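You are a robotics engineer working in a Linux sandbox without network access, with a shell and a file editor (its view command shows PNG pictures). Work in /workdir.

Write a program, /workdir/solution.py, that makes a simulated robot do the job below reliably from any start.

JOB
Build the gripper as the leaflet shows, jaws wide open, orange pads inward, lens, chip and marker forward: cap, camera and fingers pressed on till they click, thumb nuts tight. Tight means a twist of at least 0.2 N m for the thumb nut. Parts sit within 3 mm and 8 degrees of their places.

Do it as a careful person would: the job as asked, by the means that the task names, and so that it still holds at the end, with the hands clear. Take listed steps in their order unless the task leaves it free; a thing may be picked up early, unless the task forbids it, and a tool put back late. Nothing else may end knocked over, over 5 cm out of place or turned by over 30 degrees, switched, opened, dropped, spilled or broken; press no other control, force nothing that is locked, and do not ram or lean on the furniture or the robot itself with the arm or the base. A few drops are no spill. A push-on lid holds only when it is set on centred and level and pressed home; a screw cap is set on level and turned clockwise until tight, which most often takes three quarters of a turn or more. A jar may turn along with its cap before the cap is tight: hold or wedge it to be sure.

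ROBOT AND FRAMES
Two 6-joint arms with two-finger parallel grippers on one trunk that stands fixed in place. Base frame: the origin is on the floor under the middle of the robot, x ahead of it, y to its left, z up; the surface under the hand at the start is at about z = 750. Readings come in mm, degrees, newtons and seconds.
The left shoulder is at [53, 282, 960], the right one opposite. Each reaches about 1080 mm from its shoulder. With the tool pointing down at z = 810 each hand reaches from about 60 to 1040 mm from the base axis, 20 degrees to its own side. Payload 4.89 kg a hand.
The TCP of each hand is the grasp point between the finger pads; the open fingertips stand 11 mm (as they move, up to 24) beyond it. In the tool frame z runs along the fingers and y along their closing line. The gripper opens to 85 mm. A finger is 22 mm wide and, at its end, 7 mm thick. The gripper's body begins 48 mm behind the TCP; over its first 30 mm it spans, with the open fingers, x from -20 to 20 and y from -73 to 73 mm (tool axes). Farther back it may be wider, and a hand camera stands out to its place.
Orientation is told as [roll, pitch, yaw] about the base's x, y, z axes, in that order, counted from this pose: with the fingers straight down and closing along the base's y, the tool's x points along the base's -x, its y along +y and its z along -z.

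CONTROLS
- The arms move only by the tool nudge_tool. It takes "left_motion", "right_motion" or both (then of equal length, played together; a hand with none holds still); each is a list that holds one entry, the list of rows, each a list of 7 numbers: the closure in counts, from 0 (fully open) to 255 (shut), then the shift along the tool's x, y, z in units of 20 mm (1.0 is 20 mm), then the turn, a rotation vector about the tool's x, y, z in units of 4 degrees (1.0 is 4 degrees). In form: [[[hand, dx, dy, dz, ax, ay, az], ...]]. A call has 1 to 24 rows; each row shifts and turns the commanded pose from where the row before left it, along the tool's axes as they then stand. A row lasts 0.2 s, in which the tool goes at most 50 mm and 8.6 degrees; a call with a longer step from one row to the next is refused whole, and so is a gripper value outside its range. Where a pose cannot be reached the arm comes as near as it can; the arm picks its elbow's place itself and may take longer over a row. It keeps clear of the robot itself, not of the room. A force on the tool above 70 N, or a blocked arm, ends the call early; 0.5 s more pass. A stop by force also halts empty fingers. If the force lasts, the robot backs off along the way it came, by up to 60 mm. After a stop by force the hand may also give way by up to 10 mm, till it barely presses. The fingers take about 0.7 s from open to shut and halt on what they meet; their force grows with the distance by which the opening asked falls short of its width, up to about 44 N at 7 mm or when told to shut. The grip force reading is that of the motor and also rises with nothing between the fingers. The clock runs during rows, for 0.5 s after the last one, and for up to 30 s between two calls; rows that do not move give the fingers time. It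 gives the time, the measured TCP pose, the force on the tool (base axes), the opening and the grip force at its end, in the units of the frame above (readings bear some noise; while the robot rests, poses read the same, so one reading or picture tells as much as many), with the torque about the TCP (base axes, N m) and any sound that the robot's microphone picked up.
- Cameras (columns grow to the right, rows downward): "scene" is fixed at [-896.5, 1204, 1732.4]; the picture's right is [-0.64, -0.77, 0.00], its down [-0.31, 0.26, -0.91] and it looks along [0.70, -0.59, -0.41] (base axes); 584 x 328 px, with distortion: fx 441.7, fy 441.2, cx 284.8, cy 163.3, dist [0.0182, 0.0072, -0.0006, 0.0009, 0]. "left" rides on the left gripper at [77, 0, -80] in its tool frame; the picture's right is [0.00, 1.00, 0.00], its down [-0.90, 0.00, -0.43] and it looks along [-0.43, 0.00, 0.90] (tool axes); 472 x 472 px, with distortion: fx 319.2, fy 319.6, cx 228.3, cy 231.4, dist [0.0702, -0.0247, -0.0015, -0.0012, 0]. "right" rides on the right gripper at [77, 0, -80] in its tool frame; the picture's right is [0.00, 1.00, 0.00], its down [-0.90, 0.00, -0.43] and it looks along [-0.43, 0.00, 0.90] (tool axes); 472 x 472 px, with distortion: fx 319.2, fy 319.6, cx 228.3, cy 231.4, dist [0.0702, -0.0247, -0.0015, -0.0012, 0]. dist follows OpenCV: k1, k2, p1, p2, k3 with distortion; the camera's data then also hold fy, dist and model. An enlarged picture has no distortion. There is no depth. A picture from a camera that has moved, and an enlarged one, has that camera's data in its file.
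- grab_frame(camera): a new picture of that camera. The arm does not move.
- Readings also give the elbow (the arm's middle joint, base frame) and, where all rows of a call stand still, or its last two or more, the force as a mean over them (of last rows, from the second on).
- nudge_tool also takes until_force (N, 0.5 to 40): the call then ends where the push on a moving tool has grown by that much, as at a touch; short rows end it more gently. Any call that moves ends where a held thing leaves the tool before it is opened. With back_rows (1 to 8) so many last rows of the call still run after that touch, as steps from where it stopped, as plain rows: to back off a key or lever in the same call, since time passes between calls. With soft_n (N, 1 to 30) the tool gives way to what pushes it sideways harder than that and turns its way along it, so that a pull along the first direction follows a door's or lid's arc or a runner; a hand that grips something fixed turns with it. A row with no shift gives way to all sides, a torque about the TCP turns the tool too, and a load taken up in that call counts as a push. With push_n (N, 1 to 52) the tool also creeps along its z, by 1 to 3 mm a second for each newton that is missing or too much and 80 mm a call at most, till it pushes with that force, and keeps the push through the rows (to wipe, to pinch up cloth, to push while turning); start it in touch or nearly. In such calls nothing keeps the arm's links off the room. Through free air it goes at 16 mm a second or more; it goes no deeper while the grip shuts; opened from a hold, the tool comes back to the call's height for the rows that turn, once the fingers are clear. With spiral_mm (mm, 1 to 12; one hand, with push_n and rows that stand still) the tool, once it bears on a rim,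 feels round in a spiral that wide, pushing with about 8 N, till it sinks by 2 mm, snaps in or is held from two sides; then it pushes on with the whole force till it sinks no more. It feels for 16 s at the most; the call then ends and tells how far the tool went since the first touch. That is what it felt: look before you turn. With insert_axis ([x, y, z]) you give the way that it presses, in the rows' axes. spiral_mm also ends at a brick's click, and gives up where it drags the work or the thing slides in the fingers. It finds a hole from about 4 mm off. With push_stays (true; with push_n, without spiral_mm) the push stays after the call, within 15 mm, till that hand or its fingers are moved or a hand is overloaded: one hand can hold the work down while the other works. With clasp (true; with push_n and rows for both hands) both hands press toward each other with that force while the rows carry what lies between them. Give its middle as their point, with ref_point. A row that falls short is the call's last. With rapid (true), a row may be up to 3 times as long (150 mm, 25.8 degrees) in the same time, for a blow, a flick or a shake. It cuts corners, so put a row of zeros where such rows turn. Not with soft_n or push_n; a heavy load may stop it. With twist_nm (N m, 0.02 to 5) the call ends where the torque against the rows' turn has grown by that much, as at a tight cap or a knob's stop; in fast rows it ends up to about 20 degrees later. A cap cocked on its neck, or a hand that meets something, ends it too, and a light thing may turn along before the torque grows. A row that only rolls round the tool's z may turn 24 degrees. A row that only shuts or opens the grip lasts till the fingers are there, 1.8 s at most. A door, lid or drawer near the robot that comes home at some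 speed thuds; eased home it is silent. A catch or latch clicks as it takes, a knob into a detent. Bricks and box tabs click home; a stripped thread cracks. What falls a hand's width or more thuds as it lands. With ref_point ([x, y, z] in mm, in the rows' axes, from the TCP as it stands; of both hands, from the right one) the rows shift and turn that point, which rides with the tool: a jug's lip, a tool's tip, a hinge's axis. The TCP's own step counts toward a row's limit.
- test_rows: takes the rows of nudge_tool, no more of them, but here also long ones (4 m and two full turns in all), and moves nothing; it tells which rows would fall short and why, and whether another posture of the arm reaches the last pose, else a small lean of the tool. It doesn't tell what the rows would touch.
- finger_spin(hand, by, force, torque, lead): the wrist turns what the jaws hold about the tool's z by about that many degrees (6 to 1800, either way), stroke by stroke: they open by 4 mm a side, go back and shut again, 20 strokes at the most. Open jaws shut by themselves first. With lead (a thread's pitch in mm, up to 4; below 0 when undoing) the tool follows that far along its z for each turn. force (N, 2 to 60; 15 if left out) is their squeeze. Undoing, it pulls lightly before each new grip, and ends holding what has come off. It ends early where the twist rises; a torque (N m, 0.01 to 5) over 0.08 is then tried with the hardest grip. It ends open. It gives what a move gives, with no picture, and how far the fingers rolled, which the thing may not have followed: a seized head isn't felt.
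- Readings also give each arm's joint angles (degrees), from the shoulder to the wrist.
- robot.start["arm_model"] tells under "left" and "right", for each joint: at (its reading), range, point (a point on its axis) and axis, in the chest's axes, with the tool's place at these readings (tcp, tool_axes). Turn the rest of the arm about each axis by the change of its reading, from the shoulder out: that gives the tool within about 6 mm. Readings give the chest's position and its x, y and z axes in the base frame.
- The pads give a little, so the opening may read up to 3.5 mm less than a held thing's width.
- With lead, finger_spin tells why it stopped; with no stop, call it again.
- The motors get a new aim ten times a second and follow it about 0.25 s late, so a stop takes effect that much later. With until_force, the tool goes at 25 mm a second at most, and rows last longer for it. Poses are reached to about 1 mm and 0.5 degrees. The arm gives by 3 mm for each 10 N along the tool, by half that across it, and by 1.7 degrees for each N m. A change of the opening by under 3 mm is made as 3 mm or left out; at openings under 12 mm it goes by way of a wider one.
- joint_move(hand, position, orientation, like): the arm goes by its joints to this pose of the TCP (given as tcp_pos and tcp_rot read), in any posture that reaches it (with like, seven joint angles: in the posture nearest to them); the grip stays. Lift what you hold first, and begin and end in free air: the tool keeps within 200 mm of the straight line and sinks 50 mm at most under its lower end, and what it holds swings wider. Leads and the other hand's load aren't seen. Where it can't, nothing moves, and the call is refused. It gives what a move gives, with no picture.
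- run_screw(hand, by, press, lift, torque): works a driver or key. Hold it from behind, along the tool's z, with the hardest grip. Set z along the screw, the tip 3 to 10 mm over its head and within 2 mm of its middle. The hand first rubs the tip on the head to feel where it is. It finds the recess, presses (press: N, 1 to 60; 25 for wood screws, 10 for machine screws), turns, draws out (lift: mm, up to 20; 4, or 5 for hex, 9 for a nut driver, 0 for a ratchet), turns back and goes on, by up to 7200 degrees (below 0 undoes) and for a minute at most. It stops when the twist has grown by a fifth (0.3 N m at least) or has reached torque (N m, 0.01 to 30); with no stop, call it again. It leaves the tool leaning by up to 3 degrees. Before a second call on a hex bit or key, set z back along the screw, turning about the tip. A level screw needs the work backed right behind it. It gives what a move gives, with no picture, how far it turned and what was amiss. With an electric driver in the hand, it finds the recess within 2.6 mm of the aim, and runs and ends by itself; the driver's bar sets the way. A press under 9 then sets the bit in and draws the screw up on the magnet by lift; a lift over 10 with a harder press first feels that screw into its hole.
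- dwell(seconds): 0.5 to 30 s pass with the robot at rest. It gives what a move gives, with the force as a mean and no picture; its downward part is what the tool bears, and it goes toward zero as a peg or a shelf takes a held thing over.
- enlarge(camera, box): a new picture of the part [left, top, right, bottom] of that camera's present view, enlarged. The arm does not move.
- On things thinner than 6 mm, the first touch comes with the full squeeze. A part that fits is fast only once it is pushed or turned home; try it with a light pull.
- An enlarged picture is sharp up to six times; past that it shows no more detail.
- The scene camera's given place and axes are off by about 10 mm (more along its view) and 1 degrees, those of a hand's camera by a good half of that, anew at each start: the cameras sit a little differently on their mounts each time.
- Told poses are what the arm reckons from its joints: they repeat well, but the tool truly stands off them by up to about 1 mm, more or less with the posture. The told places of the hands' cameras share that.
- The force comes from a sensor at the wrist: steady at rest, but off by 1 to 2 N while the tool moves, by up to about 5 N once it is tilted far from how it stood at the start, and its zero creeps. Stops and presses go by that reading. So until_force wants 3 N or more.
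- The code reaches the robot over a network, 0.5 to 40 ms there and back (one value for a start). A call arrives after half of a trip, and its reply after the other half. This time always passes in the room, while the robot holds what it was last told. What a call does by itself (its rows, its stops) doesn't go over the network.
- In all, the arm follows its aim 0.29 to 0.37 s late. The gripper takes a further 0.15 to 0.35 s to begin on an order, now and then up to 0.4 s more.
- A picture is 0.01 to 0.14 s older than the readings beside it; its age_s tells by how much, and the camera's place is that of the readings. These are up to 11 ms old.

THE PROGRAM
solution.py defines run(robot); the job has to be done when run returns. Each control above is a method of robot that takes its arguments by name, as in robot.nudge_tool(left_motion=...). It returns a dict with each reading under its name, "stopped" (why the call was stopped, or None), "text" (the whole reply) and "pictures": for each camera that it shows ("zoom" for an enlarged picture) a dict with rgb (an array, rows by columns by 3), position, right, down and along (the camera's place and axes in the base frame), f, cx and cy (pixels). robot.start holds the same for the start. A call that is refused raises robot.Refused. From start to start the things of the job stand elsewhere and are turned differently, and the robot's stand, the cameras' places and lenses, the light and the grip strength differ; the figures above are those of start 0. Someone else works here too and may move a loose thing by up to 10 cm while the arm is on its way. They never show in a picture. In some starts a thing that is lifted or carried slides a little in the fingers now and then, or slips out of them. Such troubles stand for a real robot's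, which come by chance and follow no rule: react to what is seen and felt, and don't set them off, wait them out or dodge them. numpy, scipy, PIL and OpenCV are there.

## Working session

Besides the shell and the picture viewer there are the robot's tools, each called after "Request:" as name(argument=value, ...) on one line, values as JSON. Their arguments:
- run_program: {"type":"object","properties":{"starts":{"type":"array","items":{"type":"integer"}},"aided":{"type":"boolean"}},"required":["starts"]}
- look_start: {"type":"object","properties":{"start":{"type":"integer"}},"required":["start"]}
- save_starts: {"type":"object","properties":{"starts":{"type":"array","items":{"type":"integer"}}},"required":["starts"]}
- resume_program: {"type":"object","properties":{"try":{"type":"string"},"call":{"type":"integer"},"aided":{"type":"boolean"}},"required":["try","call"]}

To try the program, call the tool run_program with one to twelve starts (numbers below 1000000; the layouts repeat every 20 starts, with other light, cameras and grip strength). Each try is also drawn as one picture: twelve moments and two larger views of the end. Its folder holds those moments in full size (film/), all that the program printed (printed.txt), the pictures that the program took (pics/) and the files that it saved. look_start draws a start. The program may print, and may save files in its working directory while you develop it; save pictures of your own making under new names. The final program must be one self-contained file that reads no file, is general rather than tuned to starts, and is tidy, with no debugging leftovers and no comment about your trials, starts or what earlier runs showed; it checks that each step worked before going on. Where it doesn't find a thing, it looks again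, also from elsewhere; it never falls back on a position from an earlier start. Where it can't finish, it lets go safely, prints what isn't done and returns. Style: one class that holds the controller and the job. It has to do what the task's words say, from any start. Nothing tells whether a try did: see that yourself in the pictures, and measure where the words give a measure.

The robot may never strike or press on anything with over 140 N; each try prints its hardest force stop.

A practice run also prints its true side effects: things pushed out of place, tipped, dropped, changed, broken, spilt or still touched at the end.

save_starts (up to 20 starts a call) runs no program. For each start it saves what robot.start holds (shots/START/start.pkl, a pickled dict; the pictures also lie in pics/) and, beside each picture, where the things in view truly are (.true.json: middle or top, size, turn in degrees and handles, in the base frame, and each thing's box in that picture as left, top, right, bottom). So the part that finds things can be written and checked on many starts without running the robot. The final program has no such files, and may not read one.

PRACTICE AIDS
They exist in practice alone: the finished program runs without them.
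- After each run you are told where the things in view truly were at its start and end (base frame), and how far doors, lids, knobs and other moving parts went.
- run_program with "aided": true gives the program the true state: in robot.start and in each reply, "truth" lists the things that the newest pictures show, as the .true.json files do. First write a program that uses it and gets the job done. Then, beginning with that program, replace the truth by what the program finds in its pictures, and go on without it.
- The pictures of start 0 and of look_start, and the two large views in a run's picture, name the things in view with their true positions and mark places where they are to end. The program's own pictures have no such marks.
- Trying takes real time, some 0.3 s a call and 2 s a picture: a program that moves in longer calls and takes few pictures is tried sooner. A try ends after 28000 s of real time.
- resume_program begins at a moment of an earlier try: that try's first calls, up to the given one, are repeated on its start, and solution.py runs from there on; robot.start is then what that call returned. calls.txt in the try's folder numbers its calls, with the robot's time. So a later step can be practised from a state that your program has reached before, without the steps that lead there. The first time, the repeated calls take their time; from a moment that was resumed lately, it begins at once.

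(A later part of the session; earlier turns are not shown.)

```bash
cd /workdir && wc -l src/*.py dev/*.py
```

```text
   256 src/a_geom.py
   223 src/b_parts.py
   167 src/c_vision.py
   272 src/c_vision2.py
   239 src/d_robot.py
   470 src/e_job.py
    34 dev/ba.py
    52 dev/base.py
     6 dev/build.py
    14 dev/c1.py
     9 dev/c2.py
    19 dev/c3.py
    27 dev/c4.py
    16 dev/c5.py
    21 dev/cl.py
    94 dev/devfit.py
    13 dev/ed.py
    24 dev/fr.py
   297 dev/geom.py
    32 dev/h_data.py
    14 dev/h_steps.py
    33 dev/h_survey.py
    10 dev/l1.py
    10 dev/ld9.py
    14 dev/m1.py
    18 dev/m2.py
    28 dev/m3.py
    13 dev/m4.py
     7 dev/m5.py
    16 dev/mont.py
    11 dev/mos.py
    49 dev/pm.py
    57 dev/rec.py
    16 dev/replay.py
    31 dev/rerun.py
    25 dev/s1.py
    30 dev/s2.py
    30 dev/s3.py
    11 dev/sm.py
  1627 dev/sol.py
    10 dev/st1.py
    12 dev/st2.py
    12 dev/stat.py
    13 dev/t1.py
    16 dev/t2.py
    23 dev/t3.py
     9 dev/t4.py
    32 dev/t5.py
    59 dev/tools.py
    18 dev/tt.py
    11 dev/txt.py
     3 dev/v1.py
    10 dev/v2.py
     5 dev/v3.py
    14 dev/v4.py
    23 dev/v5.py
     7 dev/v6.py
    22 dev/v7.py
    10 dev/v8.py
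    29 dev/vn.py
  4673 total
```

```bash
cd /workdir && cat src/a_geom.py src/b_parts.py
```

```text
"""Builds the rack-and-pinion gripper of the leaflet with two arms.

Every part has a small solid model. The hand cameras find the parts by fitting the
models' edges and colours to their pictures, and the same models serve to choose
grasps, to keep the hands clear of the room and to check each finished step.
Lengths are in mm and angles in degrees; poses are 4 x 4 matrices.
"""
from collections import Counter
from functools import lru_cache
from itertools import combinations, product
from types import SimpleNamespace as Record

import cv2
import numpy as np
from scipy.optimize import least_squares
from scipy.spatial import ConvexHull, cKDTree
from scipy.spatial.transform import Rotation

UP = np.array([0.0, 0.0, 1.0])


# ------------------------------------------------------------------ poses

def pose(position=(0, 0, 0), turn=None):
    out = np.eye(4)
    out[:3, 3] = position
    if turn is not None:
        out[:3, :3] = turn
    return out


def unit(v):
    v = np.asarray(v, float)
    return v / (np.linalg.norm(v, axis=-1, keepdims=True) + 1e-12)


def dot(a, b):
    return np.sum(a * b, axis=-1)


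def turned(axis, degrees):
    """The pose that turns about an axis: 'x', 'y', 'z' or a vector."""
    x, y, z = np.eye(3)['xyz'.index(axis)] if isinstance(axis, str) else unit(axis)
    cross, angle = np.array([[0, -z, y], [z, 0, -x], [-y, x, 0]]), np.radians(degrees)
    return pose(turn=np.eye(3) + np.sin(angle) * cross + (1 - np.cos(angle)) * cross @ cross)


def aligning(start, end):
    """The least turn that takes one direction to another."""
    start, end = unit(start), unit(end)
    axis = np.cross(start, end)
    if np.linalg.norm(axis) < 1e-6:
        axis = np.cross(start, np.roll(start, 1) + [0.0, 0.0, 1e-9])
    return turned(axis, angle(start, end))


def angle(a, b):
    return np.degrees(np.arccos(np.clip(dot(unit(a), unit(b)), -1, 1)))


def inverse(t):
    return np.linalg.inv(t)


def apply(t, points):
    return np.asarray(points, float) @ t[:3, :3].T + t[:3, 3]


def rotvec(t):
    return Rotation.from_matrix(t[:3, :3]).as_rotvec()


def nudged(t, step, about=None):
    """A pose after a shift and a turn (radians) in the outer axes, about a point."""
    about = t[:3, 3] if about is None else about
    turn = turned(step[3:], np.degrees(np.linalg.norm(step[3:])))
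    return pose(about + step[:3]) @ turn @ pose(-about) @ t


def change(start, end, point=(0, 0, 0)):
    """The step of nudged() from one pose to another, for a point that rides with them."""
    return np.r_[apply(end, point) - apply(start, point), rotvec(end @ inverse(start))]


def gap(start, end, point=(0, 0, 0)):
    """How far two poses lie apart, in mm and in degrees."""
    step = change(start, end, point)
    return np.linalg.norm(step[:3]), np.degrees(np.linalg.norm(step[3:]))


def lifted(t, height):
    return pose(UP * height) @ t


# ------------------------------------------------------------------ shapes

def solid(corners, colour=None, bevel=0.0):
    """A convex piece of a shape."""
    corners = np.asarray(corners, float)
    hull = ConvexHull(corners)
    _, first, face = np.unique(np.round(hull.equations, 5) + 0.0, axis=0, return_index=True, return_inverse=True)
    normals = hull.equations[:, :3]
    edges = [(*corners[np.delete(hull.simplices[i], k)], normals[i], normals[j])
             for i, neighbours in enumerate(hull.neighbors) for k, j in enumerate(neighbours)
             if i < j and face.flat[i] != face.flat[j]]
    return Record(corners=corners, colour=colour, bevel=bevel, planes=hull.equations[first],
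                  triangles=corners[hull.simplices], normals=normals, edges=edges)


def prism(outline, z0, z1, colour=None, bevel=0.0, at=np.eye(4)):
    return solid(apply(at, [(x, y, z) for x, y in outline for z in (z0, z1)]), colour, bevel)


def box(x0, x1, y0, y1, z0, z1, colour=None, bevel=0.0, at=np.eye(4)):
    return prism([(x0, y0), (x1, y0), (x1, y1), (x0, y1)], z0, z1, colour, bevel, at)


def ring(radius, sides):
    angles = np.arange(sides) * 2 * np.pi / sides
    return radius * np.c_[np.cos(angles), np.sin(angles)]


def rod(radius, z0, z1, colour=None, bevel=0.0, at=np.eye(4)):
    return prism(ring(radius, 36 if radius > 5 else 20), z0, z1, colour, bevel, at)


def peg(radius, z0, z1, colour, at=np.eye(4)):
    """A rod with a tapered end."""
    levels = (radius, z0), (radius, z1 - 1.3), (radius - 1.1, z1)
    return solid(apply(at, [(*p, z) for r, z in levels for p in ring(r, 20)]), colour)


def shape(solids, holes=(), spacing=1.0):
    """A rigid thing, made of solids less holes, with points along its edges and on its faces."""
    pieces = list(solids) + list(holes)
    corners = np.vstack([piece.corners for piece in solids])
    middle = (corners.min(0) + corners.max(0)) / 2
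    form = Record(pieces=pieces, count=len(solids), planes=np.vstack([piece.planes for piece in pieces]),
                  starts=np.cumsum([0] + [len(piece.planes) for piece in pieces[:-1]]), spacing=spacing,
                  corners=corners, middle=middle, radius=np.linalg.norm(corners - middle, axis=1).max())
    form.edges = edge_points(form)
    form.faces = face_points(form)
    return form


def middle_of(thing):
    """The middle of a thing: a record with a shape (form) and its place."""
    return apply(thing.place, thing.form.middle)


def depths(form, points):
    return np.maximum.reduceat(points @ form.planes[:, :3].T + form.planes[:, 3], form.starts, axis=1)


def distance(form, points):
    """At least how far the points lie outside a shape's solids (negative: inside)."""
    return depths(form, points)[:, :form.count].min(1)


def owner(form, points):
    """The number of the last solid that holds each point, or -1."""
    inside = depths(form, points) < 0
    last = (inside[:, :form.count] * np.arange(1, form.count + 1)).max(1) - 1
    return np.where(inside[:, form.count:].any(1), -1, last)


def edge_points(form):
    """Points on the creases of a shape and on the seams between its colours."""
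    rows = []
    for number, piece in enumerate(form.pieces):
        for a, b, n1, n2 in piece.edges:
            count = max(1, round(np.linalg.norm(b - a) / form.spacing))
            rest = np.r_[unit(b - a), n1, n2, piece.bevel, number >= form.count]
            rows.append(np.c_[a + np.outer((np.arange(count) + 0.5) / count, b - a), np.tile(rest, (count, 1))])
    point, tangent, n1, n2, bevel, hole = np.split(np.vstack(rows), [3, 6, 9, 12, 13], axis=1)
    cosine = dot(n1, n2)[:, None]
    off1, off2 = unit(n1 - cosine * n2), unit(n2 - cosine * n1)
    around = np.array([owner(form, point + 0.04 * (i * off1 + j * off2)) for j in (-1, 1) for i in (-1, 1)]).T
    filled = around >= 0
    count = filled.sum(1)
    colours = np.unique([str(piece.colour) for piece in form.pieces], return_inverse=True)[1][around]
    seam = (count == 2) & (np.where(filled, colours, -1).max(1) != np.where(filled, colours, 99).min(1))
    on_first = filled[:, 0] & filled[:, 2] | filled[:, 1] & filled[:, 3]
    flat = np.where(on_first[:, None], n1, n2) * np.where(filled[:, :1], 1, -1)
    odd = np.where(count == 1, filled.argmax(1), filled.argmin(1))
    sense = np.where(count == 1, 1, -1)
    n1 = np.where(seam[:, None], flat, n1 * (sense * np.where(odd % 2 == 0, 1, -1))[:, None])
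    n2 = np.where(seam[:, None], flat, n2 * (sense * np.where(odd < 2, 1, -1))[:, None])
    smooth = (cosine[:, 0] > 0.94) & ~seam
    keep = np.flatnonzero(np.where(smooth, (count == 1) & (hole[:, 0] == 0), (count % 2 == 1) | seam))
    keep = keep[np.sort(np.unique(np.round(point[keep] / (0.3 * form.spacing)), axis=0, return_index=True)[1])]
    return Record(point=point[keep], tangent=tangent[keep], n1=n1[keep], n2=n2[keep], convex=count[keep] == 1,
                  smooth=smooth[keep], bevel=(bevel[:, 0] * ((count == 1) & ~smooth))[keep])


def face_points(form):
    """Points spread over the outside of a shape, with their normals and colours."""
    triangles = np.vstack([piece.triangles for piece in form.pieces[:form.count]])
    normals = np.vstack([piece.normals for piece in form.pieces[:form.count]])
    sides = triangles[:, 1:] - triangles[:, :1]
    areas = np.cumsum(np.linalg.norm(np.cross(sides[:, 0], sides[:, 1]), axis=1)) / 2
    index = np.arange(int(areas[-1] / (2 * form.spacing) ** 2))
    which = np.searchsorted(areas, (index + 0.5) * areas[-1] / len(index))
    shares = np.outer(index, [0.7548777, 0.5698403]) % 1
    shares = np.where(shares.sum(1, keepdims=True) > 1, 1 - shares, shares)
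    point, normal = triangles[which, 0] + np.einsum('nk,nki->ni', shares, sides[which]), normals[which]
    inner = owner(form, point - 0.02 * normal)
    keep = (inner >= 0) & (owner(form, point + 0.02 * normal) < 0)
    colour = np.array([str(piece.colour) for piece in form.pieces])[inner[keep]]
    return Record(point=point[keep], normal=normal[keep], colour=colour)


def hides(form, points, eye):
    """Which of the points a shape hides from the eye, all in its own frame."""
    height = points @ form.planes[:, :3].T + form.planes[:, 3]
    rate = form.planes[:, :3] @ eye + form.planes[:, 3] - height
    crossing = -height / np.where(np.abs(rate) < 1e-9, 1e-9, rate)
    enter = np.maximum.reduceat(np.where(rate <= -1e-9, crossing, 0), form.starts, axis=1).clip(0)
    leave = np.minimum.reduceat(np.where(rate > -1e-9, crossing, 1), form.starts, axis=1).clip(max=1)
    n = form.count
    hit = leave[:, :n] > enter[:, :n] + 1e-4
    for k in range(n, len(form.pieces)):
        hit &= (enter[:, k, None] > enter[:, :n] + 1e-3) | (leave[:, k, None] < leave[:, :n] - 1e-3)
    return hit.any(1)


def thinned(index, limit):
    return index if len(index) <= limit else index[np.linspace(0, len(index) - 1, limit).astype(int)]


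def edges_from(form, eye, limit):
    """The edge points that the eye sees, the way across each, and how much it is rounded off."""
    edges = form.edges
    ray = unit(eye - edges.point)
    face1, face2 = dot(ray, edges.n1), dot(ray, edges.n2)
    outline = edges.convex & (face1 * face2 <= 0)
    index = thinned(np.flatnonzero(outline | (~edges.smooth & (np.minimum(face1, face2) > 0))), limit)
    outward = unit(edges.n1[index] + edges.n2[index])
    seen = ~hides(form, edges.point[index] + 0.1 * outward, eye)
    index, outward = index[seen], outward[seen]
    across = unit(np.cross(edges.tangent[index], ray[index]))
    across *= np.where(dot(across, outward) < 0, -1, 1)[:, None]
    bevel = edges.bevel[index, None]
    axis = edges.point[index] - bevel * outward / dot(outward, edges.n1[index])[:, None]
    points = axis + bevel * np.where(outline[index, None], across, outward)
    return points, across, np.where(outline[index], 0.05, 0.1 + 0.4 * bevel[:, 0])


def faces_from(form, eye, limit):
    """The face points that the eye sees, and their colours."""
    faces = form.faces
    index = thinned(np.flatnonzero(dot(unit(eye - faces.point), faces.normal) > 0.3), limit)
    index = index[~hides(form, faces.point[index] + 0.1 * faces.normal[index], eye)]
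    return faces.point[index], faces.colour[index]


# ------------------------------------------------------------------ the parts
# Each stands on its own origin with z up, as it does in the finished gripper.
# The body's x runs along the racks and its front, with the card holders, faces -y.

HALVES = np.eye(4), turned('z', 180)


def body_shape():
    solids = [rod(68, 0, 14, 'steel'), box(-85, 85, -52, 52, 14, 22, 'grey', 0.4),
              box(-10.6, 10.6, 52, 73.6, 24, 46, 'black', 0.4)]
    for half, side in product(HALVES, (1, -1)):
        solids += [box(21.7, 45, 13.2 * side, 21.7 * side, 22, 46, 'grey', 0.4, half),
                   box(26.3, 85, 29.4 * side, 52 * side, 46, 59, 'grey', 0.4, half),
                   peg(2.5, 59, 66, 'steel', half @ pose((45, 37 * side, 0)))]
    for half in HALVES:
        solids += [box(-85, 85, 21.7, 52, 22, 46, 'grey', 0.4, half), box(45, 85, -21.7, 21.7, 22, 46, 'grey', 0.4, half),
                   box(76, 85, -29.4, 29.4, 46, 59, 'grey', 0.4, half), box(50, 76, -12.4, -9.7, 46, 50, 'grey', 0.4, half),
                   peg(3, 46, 78, 'steel', half @ pose((0, 37, 0)))]
    for holder in pose((-45, 0, 0)), pose((45, 0, 0)):
        solids.append(box(-24.8, 24.8, -60.9, -52, 14, 20, 'black', 0.4, holder))
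        for side in 1, -1:
            solids += [box(20.75 * side, 24.8 * side, -60.9, -52, 20, 46, 'black', 0.4, holder),
                       box(16.8 * side, 20.75 * side, -60.9, -57.8, 20, 46, 'black', 0.4, holder)]
    return shape(solids, [box(-6.45, 6.45, 56.55, 69.45, 30, 46)], 1.5)


def motor_shape():
    outline = [(i * a, j * b) for i, j in product((1, -1), repeat=2) for a, b in ((21, 17.6), (17.6, 21))]
    return shape([prism(outline, 0, 5, 'steel', 0.3), prism(outline, 5, 19, 'black'), prism(outline, 19, 24, 'steel', 0.3),
                  box(-4, 4, -4, 4, 24, 36.5, 'steel', 0.3), peg(3, 36.5, 45, 'steel')])


def roller_shape():
    return shape([rod(7.9, 0, 12.4, 'steel', 0.3)], [rod(3.3, 0, 12.4)], 0.7)


def pinion_shape():
    tooth = [(10, -1.57), (14.6, -1.57), (17.3, -0.5), (17.3, 0.5), (14.6, 1.57), (10, 1.57)]
    teeth = [prism(tooth, 0, 12, 'gold', 0, turned('z', 30 * k)) for k in range(12)]
    return shape([rod(11.6, 0, 12, 'gold')] + teeth, [box(-4.6, 4.6, -4.6, 4.6, 0, 12)])


def rack_shape():
    tooth = [(-2.7, 18.4), (2.7, 18.4), (0.67, 12.8), (-0.67, 12.8)]
    teeth = [prism(tooth, 0, 12, 'beige', 0, pose((7.854 * k - 74.77, 0, 0))) for k in range(8)]
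    return shape([box(-77, 12, 18.4, 28.3, 0, 12, 'beige', 0.4), box(-12, 12, -9, 18.4, 0, 12, 'beige', 0.4),
                  box(-6, 6, -6, 6, 12, 32, 'beige', 1.0)] + teeth)


def cover_shape():
    holes = [rod(radius, 0, 9.8, at=pose((x, 0, 0))) for radius, x in ((3.3, -45), (3.9, 0), (3.3, 45))]
    return shape([box(-60, 60, -14, 14, 0, 9.8, 'black', 0.3)], holes)


def cap_shape():
    return shape([rod(10.5, 0, 7, 'red', 0.3), rod(10.5, 7, 14, 'red', 1.5)], [rod(3.25, 0, 8)], 0.7)


def nut_shape():
    return shape([rod(13.3, 5, 15, 'gold'), rod(8, 0, 5, 'gold')], [rod(3.2, 0, 15)], 0.7)


def camera_shape():
    lens = rod(8, 10, 16, 'black', 0.3, pose((0, 0, 75), turned('x', 90)[:3, :3]))
    return shape([box(-6, 6, -6, 6, 0, 62, 'black', 0.4), box(-17, 17, -10, 10, 62, 88, 'white', 2.5), lens])


def plate(colour):
    outline = [(-17.5, 0), (17.5, 0), (20, 2.5), (20, 54), (-20, 54), (-20, 2.5)]
    return prism(outline, -2, 2, colour, 0.3, turned('x', 90))


def tile_shape():
    return shape([plate('yellow'), box(-16, 16, -2.1, -2, 19, 51, 'white'), box(-12.5, 12.5, -2.2, -2.1, 22.5, 47.5, 'print')])


def card_shape():
    return shape([plate('green'), box(-8, 8, -4.5, -2, 25, 41, 'black'), box(-12, 2, -5, -2, 13, 19, 'steel')])


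def finger_shape():
    outline = [(-11, 21.4), (11, 21.4), (11, 26.8), (1, 52), (-17, 52), (-17, 44)]
    return shape([box(-11, 11, -11, 11, 0, 21.4, 'blue', 0.8), prism(outline, -11, 11, 'blue', 0.8, turned('x', 90)),
                  box(-12, -4, -7, 7, 52, 72, 'blue', 1.0)], [box(-6.5, 6.5, -6.5, 6.5, 0, 21)])


def tip_shape():
    return shape([box(-8.4, 8.4, -11.4, 11.4, 0, 21, 'black', 0.6), box(-8.4, 8.4, -11.3, 11.3, 21, 31.8, 'black', 2),
                  box(-11.7, -8.4, -10.5, 10.5, 1, 32, 'orange', 0.3), box(-8.4, -4, -10.5, 10.5, 31.8, 32, 'orange')],
                 [box(-4.5, 4.5, -7.5, 7.5, 0, 20)], 0.7)


def stand_shape():
    return shape([box(-10.6, 10.6, -10.6, 10.6, 0, 14, 'black', 0.4)], [box(-6.6, 6.6, -6.6, 6.6, 0, 14)])


@lru_cache(None)
def rails_shape():
    """The rails on the mat between which a card stands."""
    return shape([box(-15, 15, 2.6 * side, 7.5 * side, 0, 11, 'black') for side in (1, -1)], spacing=2)


def mat_shape():
    return shape([box(-120, 120, -120, 120, 0, 8, 'mat')], spacing=4)


@lru_cache(None)
def jaw_shape():
    """One finger of the robot, from the middle of its pad's end; the pad faces -y."""
    knuckle = [(0, -37.5), (14, -36), (31, -45), (31, -64), (0, -64)]
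    return shape([box(-11, 11, 0, 7, -37.5, 0, 'pad', 0.5), box(-7.5, 7.5, 7, 13.5, -37.5, -5, 'black'),
                  solid([(x, y, z) for x in (-15, 15) for y, z in knuckle], 'black')])


@lru_cache(None)
def palm_shape():
    """The rest of the hand, with its camera and the wrist, in the tool frame."""
    links = [solid(apply(half, [(x, y, z) for x in (-15, 15) for y, z in ((28, -22), (28, -48), (66, -48))])) for half in HALVES]
    return shape(links + [box(-20, 20, -73, 73, -90, -48), box(-64, 0, -22, 22, -130, -76), rod(42, -330, -78),
                          box(0, 100, -22, 22, -125, -66)], spacing=6)


def turns(count, flips=False):
    """The poses that leave a part looking the same: turns about z, and maybe the same upside down."""
    return [turned('z', 360 * k / count) @ turned('x', flip) for k in range(count) for flip in ((0, 180) if flips else (0,))]


def leaning(*angles):
    return [(np.sin(a), 0, np.cos(a)) for a in np.radians(angles)]


SIDES = [(1, 0, 0), (-1, 0, 0), (0, 1, 0), (0, -1, 0)]


def across(*bearings):
    return [(np.cos(a), np.sin(a), 0) for a in np.radians(bearings)]


@lru_cache(None)
def kind(name):
    """A kind of thing: its shape, its symmetries, and which of its ways may point up when it lies about."""
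    build, symmetries, rests = {
        'body': (body_shape, turns(1), leaning(0)),
        'mat': (mat_shape, turns(4), leaning(0)),
        'stand': (stand_shape, turns(4), leaning(0)),
        'motor': (motor_shape, turns(4), leaning(0, 90, 145)),
        'roller': (roller_shape, turns(24, True), leaning(0, 40, 90)),
        'pinion': (pinion_shape, turns(4, True), leaning(0, 30)),
        'rack': (rack_shape, turns(1), leaning(0) + [(0, -1, 0), (0.3, 0.3, -1), (0, 1, 0)]),
        'cover': (cover_shape, turns(2, True), leaning(0) + [(0, 1, 0)]),
        'cap': (cap_shape, turns(24), leaning(0, 25, 45, 90, 140, 180)),
        'nut': (nut_shape, turns(24), leaning(0, 25, 45, 90, 140, 180)),
        'camera': (camera_shape, turns(1), SIDES[:2] + [(0, 1, 0.15), (0, -1, 0.06)] + leaning(0)),
        'tile': (tile_shape, turns(1), leaning(0) + SIDES[2:]),
        'card': (card_shape, turns(1), leaning(0) + SIDES[2:]),
        'finger': (finger_shape, turns(1), SIDES[2:] + [(1, 0, 0.2), (-1, 0, 0.3)] + leaning(0)),
        'tip': (tip_shape, turns(1), leaning(0, 180, 45, -45) + SIDES + [(0, 1, 1), (0, -1, 1)]),
    }[name]
    form = build()
    centre = pose(UP * form.middle[2])
    return Record(form=form, symmetries=[centre @ turn @ inverse(centre) for turn in symmetries], rests=unit(rests),
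                  usual=4 if name in ('camera', 'finger') else 1, round=len(symmetries) >= 24, fixed=name in ('body', 'mat'))


def flipped(axis, degrees, height):
    return pose(UP * height) @ turned(axis, degrees) @ pose(-UP * height)


# Other poses of a part that a picture may be taken for.
LOOK_ALIKES = {
    'rack': [pose((7.854, 0, 0)), pose((-7.854, 0, 0))], 'cap': [flipped('x', 180, 7)], 'nut': [flipped('x', 180, 7.5), flipped('x', 180, 10)],
    'tile': [turned('z', 180)], 'card': [turned('z', 180)], 'camera': [turned('z', 90 * k) for k in (1, 2, 3)], 'tip': [flipped('x', 180, 16)]}

# Where a part can be held, the best way first: the point between the pads, their closing line and the width.
HOLDS = {
    'motor': [((0, 0, 16), (0, 1, 0), 42)],
    'roller': [((0, 0, 6.2), (0, 1, 0), 15.8), ((0, 0, 6.2), UP, 12.4)],
    'pinion': [((0, 0, 6), line, 33.7) for line in across(15, 45, 75)],
    'rack': [((0, 0, 22), (0, 1, 0), 12), ((0, 0, 22), (1, 0, 0), 12), ((0, 4, 6), (1, 0, 0), 24), ((0, 9.65, 6), (0, 1, 0), 37.3)],
    'cover': [((x, 0, 4.9), (0, 1, 0), 28) for x in (0, 20)] + [((20, 0, 4.9), UP, 9.8)],
    'cap': [((0, 0, 7), (0, 1, 0), 21), ((0, 0, 7), UP, 14)],
    'nut': [((0, 0, 10), (0, 1, 0), 26.6), ((0, 0, 7.5), UP, 15)],
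    'camera': [((0, 0, 76), (1, 0, 0), 34), ((0, -3, 76), (0, 1, 0), 26), ((0, 0, 45), (1, 0, 0), 12), ((0, 0, 45), (0, 1, 0), 12)],
    'tile': [((0, 0, 50), (0, 1, 0), 4), ((0, 0, 44), (1, 0, 0), 40)],
    'card': [((0, 0, 50), (0, 1, 0), 4), ((0, 0, 44), (1, 0, 0), 40)],
    'finger': [((-5, 0, 42), (0, 1, 0), 22), ((-8, 0, 62), (1, 0, 0), 8), ((0, 0, 13), (1, 0, 0), 22)],
    'tip': [((0, 0, 18), (0, 1, 0), 22.8), ((-1.65, 0, 18), (1, 0, 0), 20.1)]}


def step(label, name, carrier, position, entry, yaw=0, click=False, early=0, short=0):
    """A part's seat on what carries it.

    entry is how deep it goes in, early how far above the seat it is let go,
    and short how far above the seat a light push may leave it.
    """
    return Record(label=label, name=name, carrier=carrier, seat=pose(position) @ turned('z', yaw),
                  entry=entry, click=click, early=early, short=max(short, early, 2 * click))


STEPS = [
    step('motor', 'motor', 'body', (0, 0, 22), 24),
    step('front roller', 'roller', 'body', (0, -37, 46), 32),
    step('rear roller', 'roller', 'body', (0, 37, 46), 32),
    step('pinion', 'pinion', 'motor', (0, 0, 24), 21),
    step('front rack', 'rack', 'body', (-62.83, 0, 46), 13, yaw=180),
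    step('rear rack', 'rack', 'body', (62.83, 0, 46), 13),
    step('front cover', 'cover', 'body', (0, -37, 59), 19),
    step('rear cover', 'cover', 'body', (0, 37, 59), 19),
    step('cap', 'cap', 'motor', (0, 0, 36.5), 8.5, click=True),
    step('front nut', 'nut', 'body', (0, -37, 68.8), 9.2, short=5.5),
    step('rear nut', 'nut', 'body', (0, 37, 68.8), 9.2, short=5.5),
    step('marker tile', 'tile', 'body', (-45, -54.9, 20), 26, early=5),
    step('driver card', 'card', 'body', (45, -54.9, 20), 26, early=5),
    step('camera', 'camera', 'body', (0, 63, 30), 16, click=True),
    step('left finger', 'finger', 'front rack', (0, 0, 12), 20, click=True),
    step('right finger', 'finger', 'rear rack', (0, 0, 12), 20, click=True),
    step('left fingertip', 'tip', 'left finger', (-8, 0, 52), 20),
    step('right fingertip', 'tip', 'right finger', (-8, 0, 52), 20)]

# The camera cannot stand by itself, so it is set upright in its stand on the mat.
PARKING = step('camera in its stand', 'camera', 'stand', (0, 0, 0), 14)
```

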